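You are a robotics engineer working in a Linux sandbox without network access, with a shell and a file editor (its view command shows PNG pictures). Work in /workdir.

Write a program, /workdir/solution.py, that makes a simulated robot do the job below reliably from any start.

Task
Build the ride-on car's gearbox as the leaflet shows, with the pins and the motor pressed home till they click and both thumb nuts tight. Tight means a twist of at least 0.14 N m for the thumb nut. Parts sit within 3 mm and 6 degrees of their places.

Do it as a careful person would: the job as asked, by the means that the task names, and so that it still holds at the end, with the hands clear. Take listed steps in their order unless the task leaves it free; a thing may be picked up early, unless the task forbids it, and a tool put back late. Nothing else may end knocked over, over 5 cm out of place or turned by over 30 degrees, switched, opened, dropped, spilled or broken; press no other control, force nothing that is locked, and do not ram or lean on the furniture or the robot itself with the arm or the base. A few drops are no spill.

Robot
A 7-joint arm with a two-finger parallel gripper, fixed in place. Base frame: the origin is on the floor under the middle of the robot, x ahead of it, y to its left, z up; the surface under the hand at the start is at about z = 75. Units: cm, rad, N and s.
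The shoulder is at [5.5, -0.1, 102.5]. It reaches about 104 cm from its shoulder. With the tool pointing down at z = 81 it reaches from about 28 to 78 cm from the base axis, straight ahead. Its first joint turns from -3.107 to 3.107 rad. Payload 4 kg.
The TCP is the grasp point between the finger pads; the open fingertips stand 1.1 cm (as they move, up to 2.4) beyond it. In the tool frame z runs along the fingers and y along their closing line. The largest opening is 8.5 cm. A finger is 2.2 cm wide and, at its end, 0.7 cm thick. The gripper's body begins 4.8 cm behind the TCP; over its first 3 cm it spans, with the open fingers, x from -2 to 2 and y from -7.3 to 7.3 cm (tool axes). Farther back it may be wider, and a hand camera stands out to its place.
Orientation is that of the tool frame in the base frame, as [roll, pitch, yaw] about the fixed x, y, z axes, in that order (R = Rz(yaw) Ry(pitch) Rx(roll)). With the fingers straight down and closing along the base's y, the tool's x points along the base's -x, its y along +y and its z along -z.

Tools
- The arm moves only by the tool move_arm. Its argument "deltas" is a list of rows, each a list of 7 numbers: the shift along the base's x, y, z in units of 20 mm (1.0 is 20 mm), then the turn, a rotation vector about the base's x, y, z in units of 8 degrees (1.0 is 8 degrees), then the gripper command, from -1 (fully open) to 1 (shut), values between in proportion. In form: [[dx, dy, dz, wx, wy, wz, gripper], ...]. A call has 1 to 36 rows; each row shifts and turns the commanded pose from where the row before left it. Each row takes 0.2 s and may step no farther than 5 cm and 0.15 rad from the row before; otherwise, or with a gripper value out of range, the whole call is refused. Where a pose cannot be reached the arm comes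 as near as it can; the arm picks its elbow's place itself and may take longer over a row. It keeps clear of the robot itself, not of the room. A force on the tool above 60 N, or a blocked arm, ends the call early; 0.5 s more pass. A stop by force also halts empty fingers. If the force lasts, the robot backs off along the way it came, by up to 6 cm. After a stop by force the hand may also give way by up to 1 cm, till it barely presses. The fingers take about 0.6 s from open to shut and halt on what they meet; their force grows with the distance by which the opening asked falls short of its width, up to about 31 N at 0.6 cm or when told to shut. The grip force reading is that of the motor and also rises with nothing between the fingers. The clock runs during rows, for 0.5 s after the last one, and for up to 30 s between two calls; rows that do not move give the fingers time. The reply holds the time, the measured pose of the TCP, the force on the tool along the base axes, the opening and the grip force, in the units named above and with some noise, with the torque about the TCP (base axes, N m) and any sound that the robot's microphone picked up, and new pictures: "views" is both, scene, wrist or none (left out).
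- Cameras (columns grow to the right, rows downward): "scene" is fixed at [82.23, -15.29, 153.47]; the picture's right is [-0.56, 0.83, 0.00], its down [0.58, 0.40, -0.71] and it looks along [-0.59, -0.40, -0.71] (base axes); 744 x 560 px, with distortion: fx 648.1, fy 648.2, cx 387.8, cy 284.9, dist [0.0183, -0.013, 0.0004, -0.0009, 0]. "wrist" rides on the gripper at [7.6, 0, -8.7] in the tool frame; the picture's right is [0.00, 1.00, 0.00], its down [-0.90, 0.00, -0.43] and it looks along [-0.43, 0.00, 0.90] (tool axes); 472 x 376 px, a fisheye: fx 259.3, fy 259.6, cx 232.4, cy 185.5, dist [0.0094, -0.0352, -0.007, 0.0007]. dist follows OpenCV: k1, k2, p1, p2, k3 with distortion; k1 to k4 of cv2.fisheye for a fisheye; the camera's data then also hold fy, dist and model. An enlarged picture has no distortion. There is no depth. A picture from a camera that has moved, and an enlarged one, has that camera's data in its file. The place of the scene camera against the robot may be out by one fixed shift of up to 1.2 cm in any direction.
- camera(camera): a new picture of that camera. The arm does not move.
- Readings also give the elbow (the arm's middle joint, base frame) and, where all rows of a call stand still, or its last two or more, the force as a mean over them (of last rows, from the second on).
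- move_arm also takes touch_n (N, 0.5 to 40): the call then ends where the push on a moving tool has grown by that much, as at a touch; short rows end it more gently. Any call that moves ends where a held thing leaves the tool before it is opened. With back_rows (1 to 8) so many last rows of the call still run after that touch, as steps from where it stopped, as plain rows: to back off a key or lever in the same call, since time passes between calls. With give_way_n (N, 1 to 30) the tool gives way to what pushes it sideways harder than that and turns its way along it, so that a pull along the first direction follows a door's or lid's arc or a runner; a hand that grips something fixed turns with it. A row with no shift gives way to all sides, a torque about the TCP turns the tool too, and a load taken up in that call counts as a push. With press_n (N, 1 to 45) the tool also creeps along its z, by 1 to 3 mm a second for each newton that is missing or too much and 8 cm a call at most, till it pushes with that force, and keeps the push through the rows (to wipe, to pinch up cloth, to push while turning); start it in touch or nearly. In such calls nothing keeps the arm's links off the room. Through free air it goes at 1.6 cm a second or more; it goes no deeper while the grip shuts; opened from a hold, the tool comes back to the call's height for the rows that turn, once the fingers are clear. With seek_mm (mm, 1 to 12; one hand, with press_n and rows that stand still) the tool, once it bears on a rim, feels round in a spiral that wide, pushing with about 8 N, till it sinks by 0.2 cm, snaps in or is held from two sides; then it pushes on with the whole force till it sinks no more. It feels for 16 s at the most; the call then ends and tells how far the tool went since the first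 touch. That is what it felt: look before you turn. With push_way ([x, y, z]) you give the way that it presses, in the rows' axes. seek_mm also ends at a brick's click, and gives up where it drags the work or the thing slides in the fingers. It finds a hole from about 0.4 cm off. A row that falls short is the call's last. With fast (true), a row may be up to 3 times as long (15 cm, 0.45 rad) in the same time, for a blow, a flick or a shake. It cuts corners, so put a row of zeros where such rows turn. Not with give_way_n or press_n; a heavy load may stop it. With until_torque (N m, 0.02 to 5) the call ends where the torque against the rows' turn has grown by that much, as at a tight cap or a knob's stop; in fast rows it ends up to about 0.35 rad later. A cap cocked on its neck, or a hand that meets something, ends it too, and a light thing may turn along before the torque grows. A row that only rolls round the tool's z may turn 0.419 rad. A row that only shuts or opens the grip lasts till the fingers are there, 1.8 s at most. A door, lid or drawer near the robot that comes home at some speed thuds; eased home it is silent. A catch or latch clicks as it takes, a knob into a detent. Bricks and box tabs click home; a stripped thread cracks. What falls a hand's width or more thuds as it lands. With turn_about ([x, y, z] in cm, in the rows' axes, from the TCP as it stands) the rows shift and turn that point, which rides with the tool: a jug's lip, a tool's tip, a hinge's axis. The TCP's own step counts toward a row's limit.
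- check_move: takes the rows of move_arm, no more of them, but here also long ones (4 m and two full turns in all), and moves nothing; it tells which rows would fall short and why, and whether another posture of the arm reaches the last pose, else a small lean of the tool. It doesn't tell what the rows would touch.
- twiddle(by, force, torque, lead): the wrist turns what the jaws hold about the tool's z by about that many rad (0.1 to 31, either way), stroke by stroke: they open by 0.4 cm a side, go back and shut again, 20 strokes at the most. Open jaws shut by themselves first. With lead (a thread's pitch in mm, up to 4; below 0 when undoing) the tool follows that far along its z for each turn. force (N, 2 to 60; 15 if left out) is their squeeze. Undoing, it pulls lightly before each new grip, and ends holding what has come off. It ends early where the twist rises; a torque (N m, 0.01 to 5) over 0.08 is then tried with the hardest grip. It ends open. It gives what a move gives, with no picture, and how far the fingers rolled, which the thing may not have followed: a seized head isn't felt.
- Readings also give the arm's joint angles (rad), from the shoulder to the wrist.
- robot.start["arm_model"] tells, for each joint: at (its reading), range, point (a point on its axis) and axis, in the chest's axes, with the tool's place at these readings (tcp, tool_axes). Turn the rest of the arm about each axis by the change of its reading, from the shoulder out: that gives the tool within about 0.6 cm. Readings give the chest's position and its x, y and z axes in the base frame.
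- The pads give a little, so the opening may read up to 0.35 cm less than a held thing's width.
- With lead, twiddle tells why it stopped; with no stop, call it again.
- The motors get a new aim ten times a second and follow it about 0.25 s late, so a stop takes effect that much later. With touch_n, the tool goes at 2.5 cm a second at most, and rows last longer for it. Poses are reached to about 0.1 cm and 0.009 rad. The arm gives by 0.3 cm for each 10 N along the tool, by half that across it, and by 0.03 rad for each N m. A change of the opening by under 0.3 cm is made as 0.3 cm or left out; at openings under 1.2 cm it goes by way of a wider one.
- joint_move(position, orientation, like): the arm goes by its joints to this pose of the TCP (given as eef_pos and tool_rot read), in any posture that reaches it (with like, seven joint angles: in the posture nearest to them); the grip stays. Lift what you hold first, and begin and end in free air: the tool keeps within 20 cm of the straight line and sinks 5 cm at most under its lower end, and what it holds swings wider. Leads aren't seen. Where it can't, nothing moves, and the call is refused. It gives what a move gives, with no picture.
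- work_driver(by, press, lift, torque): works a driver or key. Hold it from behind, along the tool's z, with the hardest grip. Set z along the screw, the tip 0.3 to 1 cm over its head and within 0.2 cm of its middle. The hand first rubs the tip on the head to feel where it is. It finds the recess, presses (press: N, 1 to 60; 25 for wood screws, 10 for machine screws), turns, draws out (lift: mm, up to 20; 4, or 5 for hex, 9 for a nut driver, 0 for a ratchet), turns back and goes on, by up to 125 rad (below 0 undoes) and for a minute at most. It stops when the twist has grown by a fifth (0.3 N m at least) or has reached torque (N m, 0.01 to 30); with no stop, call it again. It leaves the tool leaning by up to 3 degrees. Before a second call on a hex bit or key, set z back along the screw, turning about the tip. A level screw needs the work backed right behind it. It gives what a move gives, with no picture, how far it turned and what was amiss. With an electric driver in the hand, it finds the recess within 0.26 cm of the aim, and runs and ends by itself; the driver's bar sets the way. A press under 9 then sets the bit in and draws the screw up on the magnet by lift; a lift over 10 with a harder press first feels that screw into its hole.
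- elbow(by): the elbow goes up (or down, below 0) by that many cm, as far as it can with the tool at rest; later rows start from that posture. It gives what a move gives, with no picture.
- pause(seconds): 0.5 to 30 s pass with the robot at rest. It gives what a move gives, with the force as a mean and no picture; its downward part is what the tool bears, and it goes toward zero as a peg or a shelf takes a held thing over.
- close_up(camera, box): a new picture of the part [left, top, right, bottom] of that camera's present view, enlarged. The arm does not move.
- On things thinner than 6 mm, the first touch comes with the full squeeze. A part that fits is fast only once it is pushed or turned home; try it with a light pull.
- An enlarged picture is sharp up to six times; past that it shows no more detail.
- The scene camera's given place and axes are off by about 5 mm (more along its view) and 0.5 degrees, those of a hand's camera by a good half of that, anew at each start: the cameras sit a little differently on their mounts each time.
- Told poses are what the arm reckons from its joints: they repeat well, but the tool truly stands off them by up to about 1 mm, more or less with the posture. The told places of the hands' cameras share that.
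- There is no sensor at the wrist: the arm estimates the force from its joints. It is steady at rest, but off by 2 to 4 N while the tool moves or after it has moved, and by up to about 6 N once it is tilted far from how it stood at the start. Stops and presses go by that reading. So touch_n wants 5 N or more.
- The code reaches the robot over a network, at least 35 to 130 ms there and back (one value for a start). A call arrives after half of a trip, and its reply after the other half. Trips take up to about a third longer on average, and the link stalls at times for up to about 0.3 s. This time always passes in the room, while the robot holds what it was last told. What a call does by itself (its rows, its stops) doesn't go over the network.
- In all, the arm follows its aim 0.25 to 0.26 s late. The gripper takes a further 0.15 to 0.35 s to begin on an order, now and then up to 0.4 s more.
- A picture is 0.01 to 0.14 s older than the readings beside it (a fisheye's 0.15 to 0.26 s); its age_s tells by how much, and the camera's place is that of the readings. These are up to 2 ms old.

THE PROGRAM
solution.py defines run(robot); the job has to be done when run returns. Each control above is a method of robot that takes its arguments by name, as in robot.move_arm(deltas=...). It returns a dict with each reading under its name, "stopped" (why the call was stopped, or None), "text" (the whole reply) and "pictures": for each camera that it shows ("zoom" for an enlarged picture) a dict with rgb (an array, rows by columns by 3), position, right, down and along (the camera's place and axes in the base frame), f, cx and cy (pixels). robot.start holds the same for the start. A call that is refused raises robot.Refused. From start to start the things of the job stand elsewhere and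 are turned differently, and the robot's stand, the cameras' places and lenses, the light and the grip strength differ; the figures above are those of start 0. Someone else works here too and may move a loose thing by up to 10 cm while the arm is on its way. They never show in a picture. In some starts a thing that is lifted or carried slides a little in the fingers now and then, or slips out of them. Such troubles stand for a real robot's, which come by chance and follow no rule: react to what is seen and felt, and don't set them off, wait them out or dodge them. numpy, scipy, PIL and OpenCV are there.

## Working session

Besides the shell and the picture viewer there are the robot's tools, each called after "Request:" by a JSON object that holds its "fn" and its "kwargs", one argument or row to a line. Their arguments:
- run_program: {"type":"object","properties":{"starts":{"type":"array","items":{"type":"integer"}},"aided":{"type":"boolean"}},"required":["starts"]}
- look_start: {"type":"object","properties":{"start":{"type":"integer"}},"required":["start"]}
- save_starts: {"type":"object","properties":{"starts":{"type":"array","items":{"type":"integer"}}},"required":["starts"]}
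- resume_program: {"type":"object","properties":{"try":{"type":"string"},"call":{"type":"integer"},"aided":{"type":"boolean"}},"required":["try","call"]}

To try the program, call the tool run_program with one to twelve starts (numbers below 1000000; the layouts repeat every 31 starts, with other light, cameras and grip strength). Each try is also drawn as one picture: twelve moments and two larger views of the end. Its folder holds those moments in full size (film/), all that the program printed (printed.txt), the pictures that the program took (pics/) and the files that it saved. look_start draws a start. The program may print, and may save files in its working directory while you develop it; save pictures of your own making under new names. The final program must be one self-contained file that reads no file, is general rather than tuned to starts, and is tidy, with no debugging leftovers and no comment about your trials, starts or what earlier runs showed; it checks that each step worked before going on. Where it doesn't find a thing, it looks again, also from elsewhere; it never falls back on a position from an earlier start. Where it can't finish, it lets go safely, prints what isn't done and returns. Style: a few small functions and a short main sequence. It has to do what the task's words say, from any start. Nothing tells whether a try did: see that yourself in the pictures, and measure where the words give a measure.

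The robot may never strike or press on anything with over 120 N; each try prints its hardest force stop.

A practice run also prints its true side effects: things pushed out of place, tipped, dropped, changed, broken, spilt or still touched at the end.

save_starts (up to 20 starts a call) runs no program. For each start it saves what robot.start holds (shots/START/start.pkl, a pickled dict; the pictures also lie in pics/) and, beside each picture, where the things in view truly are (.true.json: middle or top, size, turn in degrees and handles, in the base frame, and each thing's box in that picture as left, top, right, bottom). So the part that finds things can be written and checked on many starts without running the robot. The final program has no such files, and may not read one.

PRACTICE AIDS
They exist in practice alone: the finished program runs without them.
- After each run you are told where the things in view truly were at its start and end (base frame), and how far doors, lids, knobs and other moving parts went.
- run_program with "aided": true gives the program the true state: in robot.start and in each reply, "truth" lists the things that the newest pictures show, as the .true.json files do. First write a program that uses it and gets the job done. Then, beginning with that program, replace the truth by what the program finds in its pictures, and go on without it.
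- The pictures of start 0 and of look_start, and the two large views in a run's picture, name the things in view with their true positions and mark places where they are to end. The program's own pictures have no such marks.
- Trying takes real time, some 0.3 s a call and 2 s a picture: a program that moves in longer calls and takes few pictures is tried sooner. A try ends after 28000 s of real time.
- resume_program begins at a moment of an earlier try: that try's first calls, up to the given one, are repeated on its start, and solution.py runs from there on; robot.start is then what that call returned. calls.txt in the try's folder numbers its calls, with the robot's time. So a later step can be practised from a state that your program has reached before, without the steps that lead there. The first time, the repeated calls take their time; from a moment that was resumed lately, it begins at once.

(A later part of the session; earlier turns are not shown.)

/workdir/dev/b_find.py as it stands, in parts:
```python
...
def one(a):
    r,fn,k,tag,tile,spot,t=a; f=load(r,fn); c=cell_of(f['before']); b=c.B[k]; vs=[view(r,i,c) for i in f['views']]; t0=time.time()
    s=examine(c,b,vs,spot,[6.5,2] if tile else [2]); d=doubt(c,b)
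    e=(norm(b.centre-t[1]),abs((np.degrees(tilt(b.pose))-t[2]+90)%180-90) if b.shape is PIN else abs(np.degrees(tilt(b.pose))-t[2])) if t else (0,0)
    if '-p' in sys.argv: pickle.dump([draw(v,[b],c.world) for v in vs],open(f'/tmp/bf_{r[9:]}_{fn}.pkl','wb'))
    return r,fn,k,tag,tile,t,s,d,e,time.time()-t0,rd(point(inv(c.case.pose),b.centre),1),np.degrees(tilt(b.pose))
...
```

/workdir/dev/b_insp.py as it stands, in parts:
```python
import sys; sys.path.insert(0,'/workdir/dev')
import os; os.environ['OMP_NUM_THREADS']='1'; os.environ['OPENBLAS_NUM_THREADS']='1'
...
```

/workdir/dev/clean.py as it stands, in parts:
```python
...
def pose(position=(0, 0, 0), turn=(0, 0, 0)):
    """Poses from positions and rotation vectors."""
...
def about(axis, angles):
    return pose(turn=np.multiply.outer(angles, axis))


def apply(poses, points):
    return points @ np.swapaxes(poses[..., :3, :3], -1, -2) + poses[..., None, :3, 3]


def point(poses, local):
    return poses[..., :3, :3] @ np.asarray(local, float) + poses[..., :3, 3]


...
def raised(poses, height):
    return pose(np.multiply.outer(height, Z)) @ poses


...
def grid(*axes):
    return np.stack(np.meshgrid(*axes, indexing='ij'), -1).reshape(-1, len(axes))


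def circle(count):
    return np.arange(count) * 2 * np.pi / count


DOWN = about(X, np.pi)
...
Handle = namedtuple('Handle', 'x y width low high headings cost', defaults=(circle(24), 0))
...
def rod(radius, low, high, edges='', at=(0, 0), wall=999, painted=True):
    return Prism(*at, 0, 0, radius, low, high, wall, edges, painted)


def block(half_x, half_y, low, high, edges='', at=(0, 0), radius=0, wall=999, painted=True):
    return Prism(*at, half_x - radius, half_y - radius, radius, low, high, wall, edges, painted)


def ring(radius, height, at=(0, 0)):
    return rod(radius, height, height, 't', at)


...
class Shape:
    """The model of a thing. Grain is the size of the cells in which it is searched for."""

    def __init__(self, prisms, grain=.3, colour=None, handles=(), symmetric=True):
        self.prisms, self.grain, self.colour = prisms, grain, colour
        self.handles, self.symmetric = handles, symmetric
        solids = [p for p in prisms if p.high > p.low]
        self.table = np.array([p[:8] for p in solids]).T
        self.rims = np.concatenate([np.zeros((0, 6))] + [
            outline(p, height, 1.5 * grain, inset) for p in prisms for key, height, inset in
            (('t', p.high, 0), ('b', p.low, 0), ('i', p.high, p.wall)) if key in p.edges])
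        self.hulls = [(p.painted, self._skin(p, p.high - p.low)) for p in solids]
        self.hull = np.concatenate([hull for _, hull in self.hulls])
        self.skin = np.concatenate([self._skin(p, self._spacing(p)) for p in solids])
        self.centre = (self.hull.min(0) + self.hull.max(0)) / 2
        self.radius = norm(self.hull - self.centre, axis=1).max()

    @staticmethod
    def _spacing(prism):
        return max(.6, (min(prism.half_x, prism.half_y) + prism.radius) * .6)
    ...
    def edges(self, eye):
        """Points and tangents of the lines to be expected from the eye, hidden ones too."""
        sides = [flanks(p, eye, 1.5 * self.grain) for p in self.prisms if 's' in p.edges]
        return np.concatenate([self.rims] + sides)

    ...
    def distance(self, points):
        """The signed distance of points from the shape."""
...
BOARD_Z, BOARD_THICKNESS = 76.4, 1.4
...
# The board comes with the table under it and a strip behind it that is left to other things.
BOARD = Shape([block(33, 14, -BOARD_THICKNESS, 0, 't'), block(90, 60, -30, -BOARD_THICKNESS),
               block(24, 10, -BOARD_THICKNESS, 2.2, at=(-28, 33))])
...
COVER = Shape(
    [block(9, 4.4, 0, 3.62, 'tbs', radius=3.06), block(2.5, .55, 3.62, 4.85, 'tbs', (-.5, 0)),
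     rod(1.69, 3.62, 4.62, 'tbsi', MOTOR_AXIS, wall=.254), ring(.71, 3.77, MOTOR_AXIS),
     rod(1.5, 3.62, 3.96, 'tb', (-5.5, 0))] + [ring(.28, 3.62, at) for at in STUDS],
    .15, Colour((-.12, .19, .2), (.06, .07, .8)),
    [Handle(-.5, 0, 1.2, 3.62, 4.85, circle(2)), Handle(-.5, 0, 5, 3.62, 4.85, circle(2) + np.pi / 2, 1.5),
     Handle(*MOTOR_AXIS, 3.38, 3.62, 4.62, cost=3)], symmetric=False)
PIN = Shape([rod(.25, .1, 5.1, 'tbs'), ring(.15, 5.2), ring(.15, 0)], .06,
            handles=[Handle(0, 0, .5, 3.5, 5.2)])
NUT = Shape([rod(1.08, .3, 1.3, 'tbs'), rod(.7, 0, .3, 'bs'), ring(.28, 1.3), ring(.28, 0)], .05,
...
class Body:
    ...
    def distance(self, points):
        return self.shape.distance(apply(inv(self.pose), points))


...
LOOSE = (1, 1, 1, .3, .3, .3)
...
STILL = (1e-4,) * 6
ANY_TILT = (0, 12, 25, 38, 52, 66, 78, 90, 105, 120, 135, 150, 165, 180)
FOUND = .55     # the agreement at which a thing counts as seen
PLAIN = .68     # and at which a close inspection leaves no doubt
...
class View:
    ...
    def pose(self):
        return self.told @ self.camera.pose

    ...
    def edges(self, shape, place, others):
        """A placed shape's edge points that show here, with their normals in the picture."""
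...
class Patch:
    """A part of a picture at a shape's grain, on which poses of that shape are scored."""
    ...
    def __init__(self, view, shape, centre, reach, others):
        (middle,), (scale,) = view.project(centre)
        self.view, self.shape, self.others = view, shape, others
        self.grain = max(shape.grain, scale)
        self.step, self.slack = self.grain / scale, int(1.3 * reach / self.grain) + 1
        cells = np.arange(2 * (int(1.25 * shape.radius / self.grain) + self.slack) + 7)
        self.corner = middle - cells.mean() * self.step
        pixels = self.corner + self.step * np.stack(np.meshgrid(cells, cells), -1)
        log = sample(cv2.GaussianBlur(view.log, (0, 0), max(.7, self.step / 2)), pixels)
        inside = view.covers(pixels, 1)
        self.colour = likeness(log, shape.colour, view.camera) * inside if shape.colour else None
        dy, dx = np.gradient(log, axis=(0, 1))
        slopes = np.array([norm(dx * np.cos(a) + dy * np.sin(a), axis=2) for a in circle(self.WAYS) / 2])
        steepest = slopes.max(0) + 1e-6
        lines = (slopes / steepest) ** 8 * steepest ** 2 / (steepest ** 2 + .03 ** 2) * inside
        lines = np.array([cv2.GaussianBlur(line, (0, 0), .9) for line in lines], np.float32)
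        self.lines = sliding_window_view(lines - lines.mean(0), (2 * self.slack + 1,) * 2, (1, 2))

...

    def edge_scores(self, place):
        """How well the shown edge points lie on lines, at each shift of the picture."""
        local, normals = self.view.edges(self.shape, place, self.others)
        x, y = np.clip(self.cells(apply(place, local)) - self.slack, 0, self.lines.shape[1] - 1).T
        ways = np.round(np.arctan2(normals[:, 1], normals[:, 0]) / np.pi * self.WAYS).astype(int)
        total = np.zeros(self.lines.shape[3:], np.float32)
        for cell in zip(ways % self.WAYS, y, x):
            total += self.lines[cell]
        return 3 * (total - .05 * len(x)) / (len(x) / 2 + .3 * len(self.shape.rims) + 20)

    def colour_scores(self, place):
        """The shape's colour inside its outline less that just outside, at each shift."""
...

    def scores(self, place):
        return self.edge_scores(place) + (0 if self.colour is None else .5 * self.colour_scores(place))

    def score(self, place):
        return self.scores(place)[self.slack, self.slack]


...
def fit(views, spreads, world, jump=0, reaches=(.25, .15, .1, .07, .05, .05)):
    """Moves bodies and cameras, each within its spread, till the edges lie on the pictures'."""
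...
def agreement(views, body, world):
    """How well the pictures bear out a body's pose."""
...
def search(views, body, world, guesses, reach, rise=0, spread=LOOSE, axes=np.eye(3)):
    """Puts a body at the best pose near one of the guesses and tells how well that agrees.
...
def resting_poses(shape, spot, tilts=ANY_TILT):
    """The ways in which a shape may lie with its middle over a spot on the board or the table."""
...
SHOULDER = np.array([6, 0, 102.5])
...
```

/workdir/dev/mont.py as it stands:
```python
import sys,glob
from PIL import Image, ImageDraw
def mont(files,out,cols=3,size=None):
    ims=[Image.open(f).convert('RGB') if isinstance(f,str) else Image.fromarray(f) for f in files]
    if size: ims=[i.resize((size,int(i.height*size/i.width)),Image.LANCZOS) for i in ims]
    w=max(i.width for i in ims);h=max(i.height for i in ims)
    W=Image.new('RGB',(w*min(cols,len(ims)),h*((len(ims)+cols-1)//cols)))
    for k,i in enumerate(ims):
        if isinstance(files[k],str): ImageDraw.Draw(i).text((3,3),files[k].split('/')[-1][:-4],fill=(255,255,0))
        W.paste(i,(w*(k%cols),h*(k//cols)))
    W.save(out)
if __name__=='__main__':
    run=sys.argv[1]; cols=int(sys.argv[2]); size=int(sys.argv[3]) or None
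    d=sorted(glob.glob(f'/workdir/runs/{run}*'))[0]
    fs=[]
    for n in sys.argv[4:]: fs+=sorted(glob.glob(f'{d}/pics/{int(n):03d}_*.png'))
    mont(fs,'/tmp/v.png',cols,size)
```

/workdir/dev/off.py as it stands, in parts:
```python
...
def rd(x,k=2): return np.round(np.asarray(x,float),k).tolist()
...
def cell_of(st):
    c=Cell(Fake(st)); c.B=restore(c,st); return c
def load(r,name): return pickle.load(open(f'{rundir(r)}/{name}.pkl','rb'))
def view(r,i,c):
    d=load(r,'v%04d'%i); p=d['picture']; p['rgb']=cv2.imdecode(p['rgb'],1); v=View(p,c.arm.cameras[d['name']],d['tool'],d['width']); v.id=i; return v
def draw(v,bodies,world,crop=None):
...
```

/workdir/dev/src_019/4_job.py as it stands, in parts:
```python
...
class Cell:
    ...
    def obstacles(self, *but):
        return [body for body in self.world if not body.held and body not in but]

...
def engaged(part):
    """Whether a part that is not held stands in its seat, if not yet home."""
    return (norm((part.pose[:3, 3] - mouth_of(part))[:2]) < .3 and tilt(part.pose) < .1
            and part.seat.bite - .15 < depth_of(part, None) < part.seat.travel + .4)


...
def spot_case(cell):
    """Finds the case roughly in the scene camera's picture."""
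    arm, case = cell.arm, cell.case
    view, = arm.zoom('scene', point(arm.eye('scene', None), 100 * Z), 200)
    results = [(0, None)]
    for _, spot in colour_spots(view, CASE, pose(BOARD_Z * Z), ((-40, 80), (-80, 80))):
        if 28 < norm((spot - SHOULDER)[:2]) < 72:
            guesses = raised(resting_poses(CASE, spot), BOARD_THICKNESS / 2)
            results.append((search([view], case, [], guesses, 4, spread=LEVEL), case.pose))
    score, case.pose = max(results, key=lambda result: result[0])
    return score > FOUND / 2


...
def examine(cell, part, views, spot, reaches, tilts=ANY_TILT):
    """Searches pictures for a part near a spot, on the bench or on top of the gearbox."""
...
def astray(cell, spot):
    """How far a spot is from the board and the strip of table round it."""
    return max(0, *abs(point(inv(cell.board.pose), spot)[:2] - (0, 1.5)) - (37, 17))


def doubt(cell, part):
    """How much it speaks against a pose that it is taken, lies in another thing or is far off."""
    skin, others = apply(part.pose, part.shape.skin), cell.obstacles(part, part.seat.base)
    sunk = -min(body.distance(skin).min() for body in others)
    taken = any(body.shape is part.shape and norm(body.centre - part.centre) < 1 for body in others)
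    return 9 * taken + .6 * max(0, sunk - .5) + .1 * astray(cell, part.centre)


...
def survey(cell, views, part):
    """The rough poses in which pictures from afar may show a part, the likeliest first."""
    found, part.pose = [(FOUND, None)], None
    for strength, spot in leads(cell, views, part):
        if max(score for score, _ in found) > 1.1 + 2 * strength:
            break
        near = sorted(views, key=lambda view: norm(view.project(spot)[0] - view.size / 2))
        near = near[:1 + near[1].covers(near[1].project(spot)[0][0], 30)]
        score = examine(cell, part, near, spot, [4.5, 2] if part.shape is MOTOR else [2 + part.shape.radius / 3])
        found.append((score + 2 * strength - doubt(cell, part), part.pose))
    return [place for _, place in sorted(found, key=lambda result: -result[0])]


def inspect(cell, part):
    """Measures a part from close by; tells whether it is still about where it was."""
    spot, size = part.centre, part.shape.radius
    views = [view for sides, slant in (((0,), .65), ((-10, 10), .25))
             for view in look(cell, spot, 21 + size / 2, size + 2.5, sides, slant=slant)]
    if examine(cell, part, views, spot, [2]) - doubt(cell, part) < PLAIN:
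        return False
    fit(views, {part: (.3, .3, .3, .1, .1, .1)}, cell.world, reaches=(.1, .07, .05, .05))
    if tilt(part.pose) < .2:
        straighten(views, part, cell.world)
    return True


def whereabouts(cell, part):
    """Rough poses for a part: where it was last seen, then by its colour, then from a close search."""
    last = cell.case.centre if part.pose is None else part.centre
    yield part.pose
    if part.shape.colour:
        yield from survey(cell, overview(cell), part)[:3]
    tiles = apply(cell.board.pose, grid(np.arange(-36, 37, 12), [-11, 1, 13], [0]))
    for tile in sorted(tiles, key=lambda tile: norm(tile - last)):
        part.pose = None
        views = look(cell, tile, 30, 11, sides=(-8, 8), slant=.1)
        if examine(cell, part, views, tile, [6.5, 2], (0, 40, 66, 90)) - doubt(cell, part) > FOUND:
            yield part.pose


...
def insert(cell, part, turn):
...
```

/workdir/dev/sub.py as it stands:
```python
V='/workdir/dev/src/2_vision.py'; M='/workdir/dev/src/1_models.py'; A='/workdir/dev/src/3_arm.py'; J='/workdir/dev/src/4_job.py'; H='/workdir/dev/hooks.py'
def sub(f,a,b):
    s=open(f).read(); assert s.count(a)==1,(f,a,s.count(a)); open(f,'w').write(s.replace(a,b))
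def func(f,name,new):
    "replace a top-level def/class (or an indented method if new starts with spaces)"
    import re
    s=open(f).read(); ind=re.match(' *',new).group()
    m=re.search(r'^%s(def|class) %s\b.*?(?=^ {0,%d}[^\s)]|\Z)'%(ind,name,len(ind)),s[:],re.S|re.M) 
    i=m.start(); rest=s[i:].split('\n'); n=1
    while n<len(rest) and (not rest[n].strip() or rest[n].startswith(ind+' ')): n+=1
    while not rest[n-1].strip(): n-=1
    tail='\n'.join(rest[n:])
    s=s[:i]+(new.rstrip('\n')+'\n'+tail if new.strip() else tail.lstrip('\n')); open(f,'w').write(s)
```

```bash
cd /workdir/dev; cat > /tmp/e2.py <<'EOF'
import sys; sys.path.insert(0,'/workdir/dev')
from sub import *
sub(M,'''    """The model of a thing. Grain is the size of the cells in which it is searched for."""

    def __init__(self, prisms, grain=.3, colour=None, handles=(), symmetric=True):
        self.prisms, self.grain, self.colour = prisms, grain, colour
        self.handles, self.symmetric = handles, symmetric
''','''    """The model of a thing.

    It is searched for in cells of the size grain, at each of its tilts. Beyond is a shape whose
    edges must not show, as they would where a long line is mistaken for the thing.
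    """

    def __init__(self, prisms, grain=.3, colour=None, handles=(), symmetric=True,
                 tilts=np.linspace(0, np.pi, 15), beyond=None):
        self.prisms, self.grain, self.colour, self.beyond = prisms, grain, colour, beyond
        self.handles, self.symmetric, self.tilts = handles, symmetric, tilts
''')
sub(M,'''PIN = Shape([rod(.25, .1, 5.1, 'tbs'), ring(.15, 5.2), ring(.15, 0)], .06,
            handles=[Handle(0, 0, .5, 3.5, 5.2)])''','''PIN = Shape([rod(.25, .1, 5.1, 'tbs'), ring(.15, 5.2), ring(.15, 0)], .09,
            handles=[Handle(0, 0, .5, 3.5, 5.2)], tilts=np.linspace(0, np.pi / 2, 13),
            beyond=Shape([rod(.25, -1.3, -.2, 's'), rod(.25, 5.4, 6.5, 's')], .06))''')
sub(M,"block(90, 60, -30, -BOARD_THICKNESS)","block(90, 60, -30, -BOARD_THICKNESS)")
sub(M,"block(33, 14, -BOARD_THICKNESS, 0, 't')","block(33, 14, -30, 0, 't')")
sub(V,"ANY_TILT = (0, 12, 25, 38, 52, 66, 78, 90, 105, 120, 135, 150, 165, 180)\n","")
sub(V,'''    def edge_scores(self, place):
        """How well the shown edge points lie on lines, at each shift of the picture."""
        local, normals = self.view.edges(self.shape, place, self.others)''','''    def edge_scores(self, shape, place):
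        """How well the shown edge points lie on lines, at each shift of the picture."""
        local, normals = self.view.edges(shape, place, self.others)''')
sub(V,".3 * len(self.shape.rims)",".3 * len(shape.rims)")
sub(V,"int(1.25 * shape.radius / self.grain)","int((1.25 * shape.radius + bool(shape.beyond)) / self.grain)")
func(V,'scores','''    def scores(self, place):
        scores = self.edge_scores(self.shape, place)
        if self.shape.beyond:
            scores -= np.maximum(self.edge_scores(self.shape.beyond, place), 0)
        return scores + .5 * self.colour_scores(place) if self.shape.colour else scores
''')
func(V,'search','''def search(views, body, world, guesses, reach, rise=0, spread=LOOSE, doubt=lambda: 0):
    """Puts a body at the best pose near one of the guesses and tells how well that agrees.

    The guesses are shifted by up to reach sideways and by up to rise in height. Doubt tells
    what speaks against the body's present pose.
    """
    shape, others = body.shape, [b for b in world if b is not body]
    centre = point(guesses, shape.centre).mean(0)
    patches = [Patch(view, shape, centre, np.hypot(reach, rise) + 1, others) for view in views]
    grain = min(patch.grain for patch in patches)
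    level = np.arange(-reach, reach + 1e-6, grain * 1.3)
    shifts = grid(level, level, np.linspace(-rise, rise, 2 * round(rise / grain / 3) + 1))
    cells = [np.clip(p.cells(centre + shifts) - p.cells(centre) + p.slack, 0, 2 * p.slack).T for p in patches]
    peaks = []
    for guess in guesses:
        total = np.mean([patch.scores(guess)[y, x] for patch, (x, y) in zip(patches, cells)], 0)
        peaks.append((total.max(), pose(shifts[total.argmax()]) @ guess))
    tried, results = [], []
    for _, body.pose in sorted(peaks, key=lambda peak: -peak[0]):
        mark = np.r_[body.pose[:3, 2 if shape.symmetric else 0], body.centre / shape.radius]
        if len(tried) < 8 and all(norm(mark - other) > .4 for other in tried) and doubt() < .7:
            tried.append(mark)
            fit(views, {body: spread}, world, reaches=grain * np.array([3, 2, 1.5, 1, .7]))
            results.append((agreement(views, body, world) - doubt(), body.pose))
    score, body.pose = max(results or [(0, body.pose)], key=lambda result: result[0])
    return score
''')
func(V,'resting_poses','''def resting_poses(shape, spot):
    """The ways in which a shape may lie with its middle over a spot on the board or the table."""
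    if shape.symmetric:
        counts = np.round(2 * np.pi * np.sin(shape.tilts) / shape.tilts[1] * .85).astype(int) + 1
        turns = np.concatenate([about(Z, circle(n)) @ about(Y, angle) for n, angle in zip(counts, shape.tilts)])
    else:
        turns = about(Z, circle(60))
    places = np.r_[spot[:2], 0] - point(turns, shape.centre)
    places[:, 2] = BOARD_Z - BOARD_THICKNESS / 2 - apply(turns, shape.hull)[..., 2].min(1)
    return pose(places) @ turns
''')
func(J,'examine','''def examine(cell, part, views, spot, reaches):
    """Searches pictures for a part near a spot, on the bench or on top of the gearbox."""
    for reach in reaches:
        guesses, rise = resting_poses(part.shape, spot), 1.0
        if (abs(point(inv(cell.case.pose), spot)[:2]) < np.add((8.5, 4), reach)).all():
            rise = 2.3 if part.shape is PIN else 4.8
        guesses = raised(guesses, rise - .9)
        if part.pose is not None and norm(part.centre - spot) < .1:
            guesses = np.r_[guesses, [part.pose]]
        score = search(views, part, cell.world, guesses, reach, rise, doubt=lambda: doubt(cell, part))
        spot = part.centre
    if part.shape is PIN and part.pose[:3, 2] @ (SHOULDER + 90 * Z - spot) < 0:
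        part.pose = part.pose @ pose(2 * PIN.centre) @ DOWN     # its two ends are alike
    return score
''')
func(J,'doubt','''def doubt(cell, part):
    """How much it speaks against a pose that it is taken, floats, lies in another thing or is far off."""
    skin, others = apply(part.pose, part.shape.skin), cell.obstacles(part)
    gap = min(body.distance(skin).min() for body in others if body is not part.seat.base or part.shape is COVER)
    taken = any(body.shape is part.shape and norm(body.centre - part.centre) < 1 for body in others)
    return 9 * taken + .1 * astray(cell, part.centre) + (0 if engaged(part) else .6 * max(0, abs(gap) - .4))
''')
sub(J,"found.append((score + 2 * strength - doubt(cell, part), part.pose))","found.append((score + 2 * strength, part.pose))")
sub(J,"if examine(cell, part, views, spot, [2]) - doubt(cell, part) < PLAIN:","if examine(cell, part, views, spot, [2]) < PLAIN:")
sub(J,"if examine(cell, part, views, tile, [6.5, 2], (0, 40, 66, 90)) - doubt(cell, part) > FOUND:","if examine(cell, part, views, tile, [6.5, 2]) > FOUND:")
EOF
python3 /tmp/e2.py; grep -n "def engaged" -A8 src/4_job.py; cat b_insp.py b_surv.py
```

```text
51:def engaged(part):
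52-    """Whether a part that is not held stands in its seat, if not yet home."""
53-    return (norm((part.pose[:3, 3] - mouth_of(part))[:2]) < .3 and tilt(part.pose) < .1
54-            and part.seat.bite - .15 < depth_of(part, None) < part.seat.travel + .4)
55-
56-
57-def at_home(part):
58-    return engaged(part) and depth_of(part, None) > part.seat.travel - .22
59-
import sys; sys.path.insert(0,'/workdir/dev')
import os; os.environ['OMP_NUM_THREADS']='1'; os.environ['OPENBLAS_NUM_THREADS']='1'
from off import *
from multiprocessing import Pool
cv2.setNumThreads(1)
RUNS=[os.path.basename(d) for d in sorted(glob.glob('/workdir/runs/018_*'))]
def setup(r,name):
    D=load(r,'data'); c=cell_of(D['state']); d=D['parts'][name]; V={k:[view(r,i,c) for i in d[k]] for k in 'ABCS'}
    return c,c.B[name],d['truth'],V
def pickv(V,spec): 
    out=[]
    for s in spec.split(','): out+= V[s[0]][int(s[1]):int(s[1])+1] if len(s)>1 else V[s]
    return out
def job(a):
    r,name,spec=a; c,p,t,V=setup(r,name); views=pickv(V,spec); t0=time.time()
    spot=np.array(t['centre'])+np.random.default_rng(len(name)+len(r)).normal(0,.4,3)
    q=[views,[]]; clean.look=lambda *a,**k: q.pop(0); clean.views_round=lambda *a,**k: views; c.arm.zoom=lambda *a: []
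    p.pose=pose(spot-p.shape.centre); ok=inspect(c,p)
    return r[9:],name,ok,agreement(views,p,c.world),p.centre-t['centre'],np.degrees(tilt(p.pose)),t['tilt'],time.time()-t0,p.pose
if __name__=='__main__':
    spec=sys.argv[1]; pat=sys.argv[2] if len(sys.argv)>2 else ''
    jobs=[(r,n,spec) for r in RUNS for n in load(r,'data')['parts'] if pat in n]
    R=Pool(2).map(job,jobs,1); pickle.dump(R,open('/tmp/insp.pkl','wb'))
    for n in sorted({x[1].rstrip(' 12') for x in R}):
        X=[x for x in R if x[1].startswith(n)]; good=[x for x in X if abs(x[5]-x[6])<4 and norm(x[4])<.3 and x[2]]
        E=np.array([x[4] for x in good]) if good else np.zeros((1,3))
        print('%-12s %d/%d score min %.2f med %.2f  err mean %s sd %s tilt rms %.1f  %.1fs'%(n,len(good),len(X),min(x[3] for x in X),np.median([x[3] for x in X]),rd(E.mean(0)),rd(E.std(0)),np.sqrt(np.mean([(x[5]-x[6])**2 for x in good])),np.mean([x[7] for x in X])))
        for x in X:
            if not any(x is g for g in good): print('     BAD',x[0],x[1],x[2],'%.2f'%x[3],rd(x[4]),'tilt %.0f/%s'%x[5:7])
from b_insp import *
def job(r):
    D=load(r,'data'); c=cell_of(D['state']); views=[view(r,i,c) for i in D['overview']]; out=[]
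    for pin, hole in zip(c.pins, RACK): pin.pose = c.board.pose @ pose((*hole, 0))
    for p in c.parts[4:]:
        t=time.time(); n=[]
        def cnt(*a,**k): n.append(examine(*a,**k)); return n[-1]
        clean.examine=cnt
        p.pose=survey(c,views,p)[0]
        T=[np.array(d['truth']['centre']) for k,d in D['parts'].items() if k.rstrip(' 12')==p.name.rstrip(' 12')]
        e=99 if p.pose is None else min(norm(p.centre-x) for x in T); out.append(('%.1f'%e if e<1.5 else 'BAD(%s %.0f)'%(p.name,e))+'/%d/%.0fs'%(len(n),time.time()-t))
    print(r[9:],*out,rd(sorted(n)[::-1][:4]),flush=True)
if __name__=='__main__': Pool(2).map(job,RUNS,1)
```

```bash
cd /workdir/dev; cat > /tmp/e3.py <<'EOF'
import sys; sys.path.insert(0,'/workdir/dev')
from sub import *
sub(M,"""    [block(9, 4.4, 0, 3.62, 'tbs', radius=3.06), block(2.5, .55, 3.62, 4.85, 'tbs', (-.5, 0)),
""","""    [block(9, 4.4, 0, 3.62, 'tbs', radius=3.06, wall=.31), block(8.8, 4.2, 3.4, 3.62, radius=2.9),
     block(2.5, .55, 3.62, 4.85, 'tbs', (-.5, 0)),
""")
func(J,'doubt','''def doubt(cell, part):
    """How much it speaks against a pose that it is taken, floats, lies in another thing or is far off."""
    skin, others = apply(part.pose, part.shape.skin), cell.obstacles(part)
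    gap = min(body.distance(skin).min() for body in others)
    taken = any(body.shape is part.shape and norm(body.centre - part.centre) < 1 for body in others)
    return 9 * taken + .6 * max(0, abs(gap) - .5) + .1 * astray(cell, part.centre)
''')
sub('/workdir/dev/b_find.py',"[6.5,2] if tile else [2]); d=doubt(c,b)","[6.5,2] if tile else [2]); d=doubt(c,b); s+=d")
EOF
python3 /tmp/e3.py; time (OMP_NUM_THREADS=1 python3 b_find.py 019 'pin|motor' -p) 2>&1 | tail -50
```

```text
BAD start0 f024 pin 1 pos  t0 s0.65 d0.07 e0.06 0deg [-16.1, -6.2, 2.5] t0
BAD start0 f040 pin 2 pos  t0 s0.73 d0.10 e0.02 0deg [-19.6, -6.3, 2.6] t0
BAD start0 f053 pin 3 pos  t0 s0.74 d0.10 e0.03 0deg [-23.0, -6.2, 2.6] t0
BAD start0 f057 pin 3 pos  t90 s0.96 d0.00 e0.87 20deg [-10.9, -4.4, 0.8] t70
BAD start2 f038 pin 1 pos  t3 s0.83 d0.00 e0.31 0deg [-4.9, 1.1, 2.6] t3
BAD start2 f039 pin 1 pos tile t3 s0.95 d0.00 e4.75 53deg [-5.2, -3.6, 3.0] t56
BAD start5 f072 pin 3 pos  t0 s0.76 d0.09 e0.24 0deg [-23.0, -6.2, 2.6] t0
BAD start5 f085 pin 3 pos  t90 s0.92 d0.00 e0.30 6deg [3.2, -1.1, 0.5] t84
BAD start6 f055 pin 1 pos  t0 s0.44 d0.19 e0.60 2deg [-5.2, 2.1, 3.6] t2
BAD start6 f238 pin 1 pos tile t2 s0.55 d0.00 e6.33 42deg [-1.2, -2.8, 2.3] t44
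BAD start6 f244 pin 1 neg tile  s1.00 d0.00 e0.00 0deg [-6.3, -11.4, 1.7] t57
BAD start6 f246 pin 1 neg   s0.84 d0.00 e0.00 0deg [-7.1, -11.5, 0.8] t67
BAD start6 f249 pin 1 neg   s0.80 d0.00 e0.00 0deg [-5.4, -10.4, 0.7] t69
BAD start6 f251 pin 1 neg   s0.75 d0.00 e0.00 0deg [-5.4, -10.6, 0.7] t76
BAD start6 f254 pin 1 neg   s0.87 d0.07 e0.00 0deg [-6.5, -10.4, 0.6] t66
BAD start7 f026 pin 1 pos  t0 s0.68 d0.08 e0.07 0deg [-16.1, -6.2, 2.6] t0
BAD start7 f041 pin 2 pos  t0 s0.72 d0.07 e0.10 0deg [-19.6, -6.2, 2.5] t0
BAD start7 f054 pin 3 pos  t0 s0.71 d0.07 e0.09 0deg [-23.0, -6.2, 2.5] t0
BAD start7 f067 pin 4 pos  t0 s0.72 d0.07 e0.09 1deg [-26.3, -6.2, 2.5] t1
BAD start8 f053 pin 1 pos  t26 s0.63 d0.04 e3.20 40deg [-6.3, 0.5, 2.1] t66
BAD start9 f053 pin 2 pos  t90 s0.99 d0.00 e0.45 12deg [2.2, 1.4, 0.8] t78
BAD start11 f034 pin 1 pos  t0 s0.69 d0.10 e0.06 1deg [-16.1, -6.2, 2.6] t1
BAD start11 f051 pin 2 pos  t0 s0.73 d0.09 e0.04 0deg [-19.6, -6.1, 2.5] t0
BAD start11 f064 pin 2 pos  t90 s0.74 d0.00 e0.86 4deg [0.0, 0.6, 0.5] t86
BAD start11 f069 pin 2 pos tile t90 s0.89 d0.00 e0.83 3deg [0.3, 1.2, 1.2] t87
BAD start11 f074 pin 2 neg tile  s0.59 d0.00 e0.00 0deg [-2.2, -14.2, 1.8] t38
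BAD start11 f076 pin 2 neg   s0.65 d0.00 e0.00 0deg [-2.9, -13.8, -0.7] t74
BAD start11 f077 pin 2 neg tile  s0.58 d0.03 e0.00 0deg [1.0, 18.8, 1.0] t106
BAD start11 f079 pin 2 neg   s0.55 d0.00 e0.00 0deg [-1.5, 18.1, -0.8] t90
BAD start11 f085 pin 2 neg   s0.69 d0.00 e0.00 0deg [-1.5, 18.1, -0.8] t98
BAD start13 f073 pin 4 pos  t0 s0.73 d0.07 e0.10 0deg [-26.3, -6.2, 2.5] t0
BAD start15 f026 pin 1 pos  t0 s0.73 d0.00 e2.44 71deg [-17.5, -7.5, 1.0] t71
BAD start15 f078 pin 1 pos  t7 s0.51 d0.00 e2.12 8deg [-6.7, 0.6, 2.9] t15
BAD start19 f080 motor neg   s0.63 d0.00 e0.00 0deg [-34.4, 6.8, 2.0] t36
('motor', 'neg') 12 bad 1 score min 0.09 med 0.34 max 0.63 6.6s
('motor', 'pos') 13 bad 0 score min 0.74 med 1.55 max 1.76 4.8s
('pin', 'neg') 16 bad 10 score min 0.44 med 0.58 max 1.00 5.4s
('pin', 'pos') 41 bad 23 score min 0.25 med 0.75 max 1.20 5.3s
real	3m44.367s
user	7m23.671s
sys	0m0.652s
```

```bash
cd /workdir/dev; python3 - <<'EOF'
import pickle,sys
sys.path.insert(0,'/workdir')
from mont import mont
ims=[]
for n in ['0_f057','6_f246','15_f026','11_f085','6_f055']:
    ims+=pickle.load(open(f'/tmp/bf_{n}.pkl','rb'))[:3]
mont(ims,'/tmp/v.png',3,380)
EOF
```

```text
(no output)
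```

View /tmp/v.png

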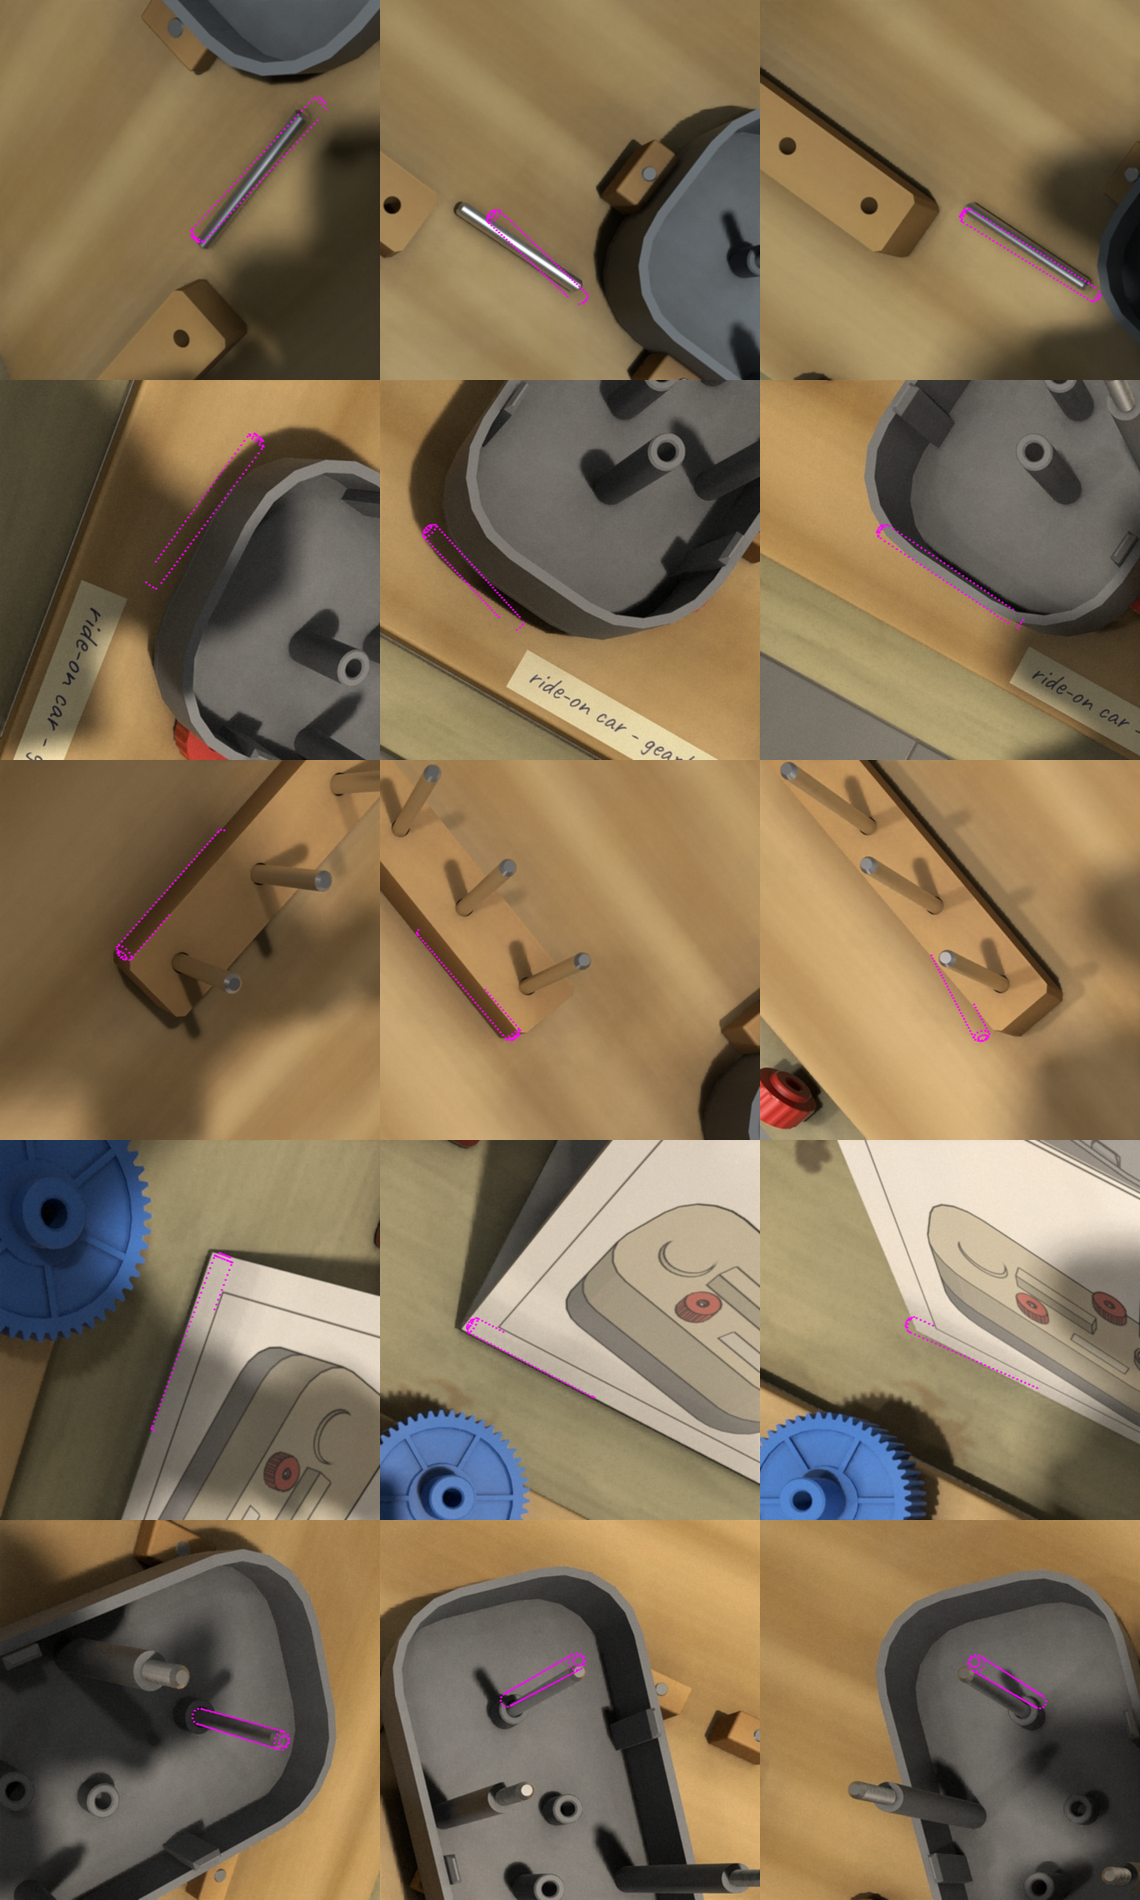

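```bash
cd /workdir/dev; cat > /tmp/t1.py <<'EOF'
import sys; sys.path.insert(0,'/workdir/dev')
from off import *
C=pickle.load(open('/tmp/bf_cases_019.pkl','rb'))
ims=[]
for r,fn,k,tag,tile,spot,t in C:
    if k.startswith('pin') and tag=='pos' and t[2]==90 and not tile:
        f=load(r,fn); c=cell_of(f['before']); b=c.B[k]; vs=[view(r,i,c) for i in f['views']]
        G=about(Z,circle(144)/2)@about(Y,np.pi/2); lvl=0 if abs(point(inv(c.case.pose),t[1])[0])>9 else .3
        G=pose(np.r_[t[1][:2],c.case.pose[2,3]+lvl+.25]-point(G,PIN.centre))@G
        s=search(vs,b,c.world,G,1.,0,spread=(.2,.2,.001,.001,.001,.03))
        print(r,fn,t,'flat: s %.2f'%s,rd(b.centre-t[1]),rd([agreement([v],b,c.world) for v in vs]))
        ims+=[draw(v,[b],c.world,3.3) for v in vs]
mont(ims,'/tmp/v.png',3,380)
EOF
OMP_NUM_THREADS=1 python3 /tmp/t1.py
```

```text
019_start0 f057 ('steel pin', [43.3, -51.2, 76.6], 90, 93.0) flat: s 1.41 [0.0, 0.02, 0.1] [1.54, 1.41, 1.3]
019_start3 f097 ('steel pin', [68.7, -18.6, 76.9], 90, 73.0) flat: s 1.21 [0.11, -0.07, 0.0] [1.25, 1.38, 0.99]
019_start5 f085 ('steel pin', [58.7, -25.3, 76.9], 90, -30.0) flat: s 0.91 [0.09, 0.24, 0.11] [0.72, 1.17, 0.84]
019_start9 f053 ('steel pin', [61.4, -26.7, 76.9], 90, 152.0) flat: s 0.96 [-0.19, 0.11, 0.07] [1.02, 1.31, 0.54]
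019_start11 f064 ('steel pin', [36.3, -46.8, 76.9], 90, 151.0) flat: s 0.92 [-0.16, 0.02, 0.1] [0.65, 0.98, 1.12]
```

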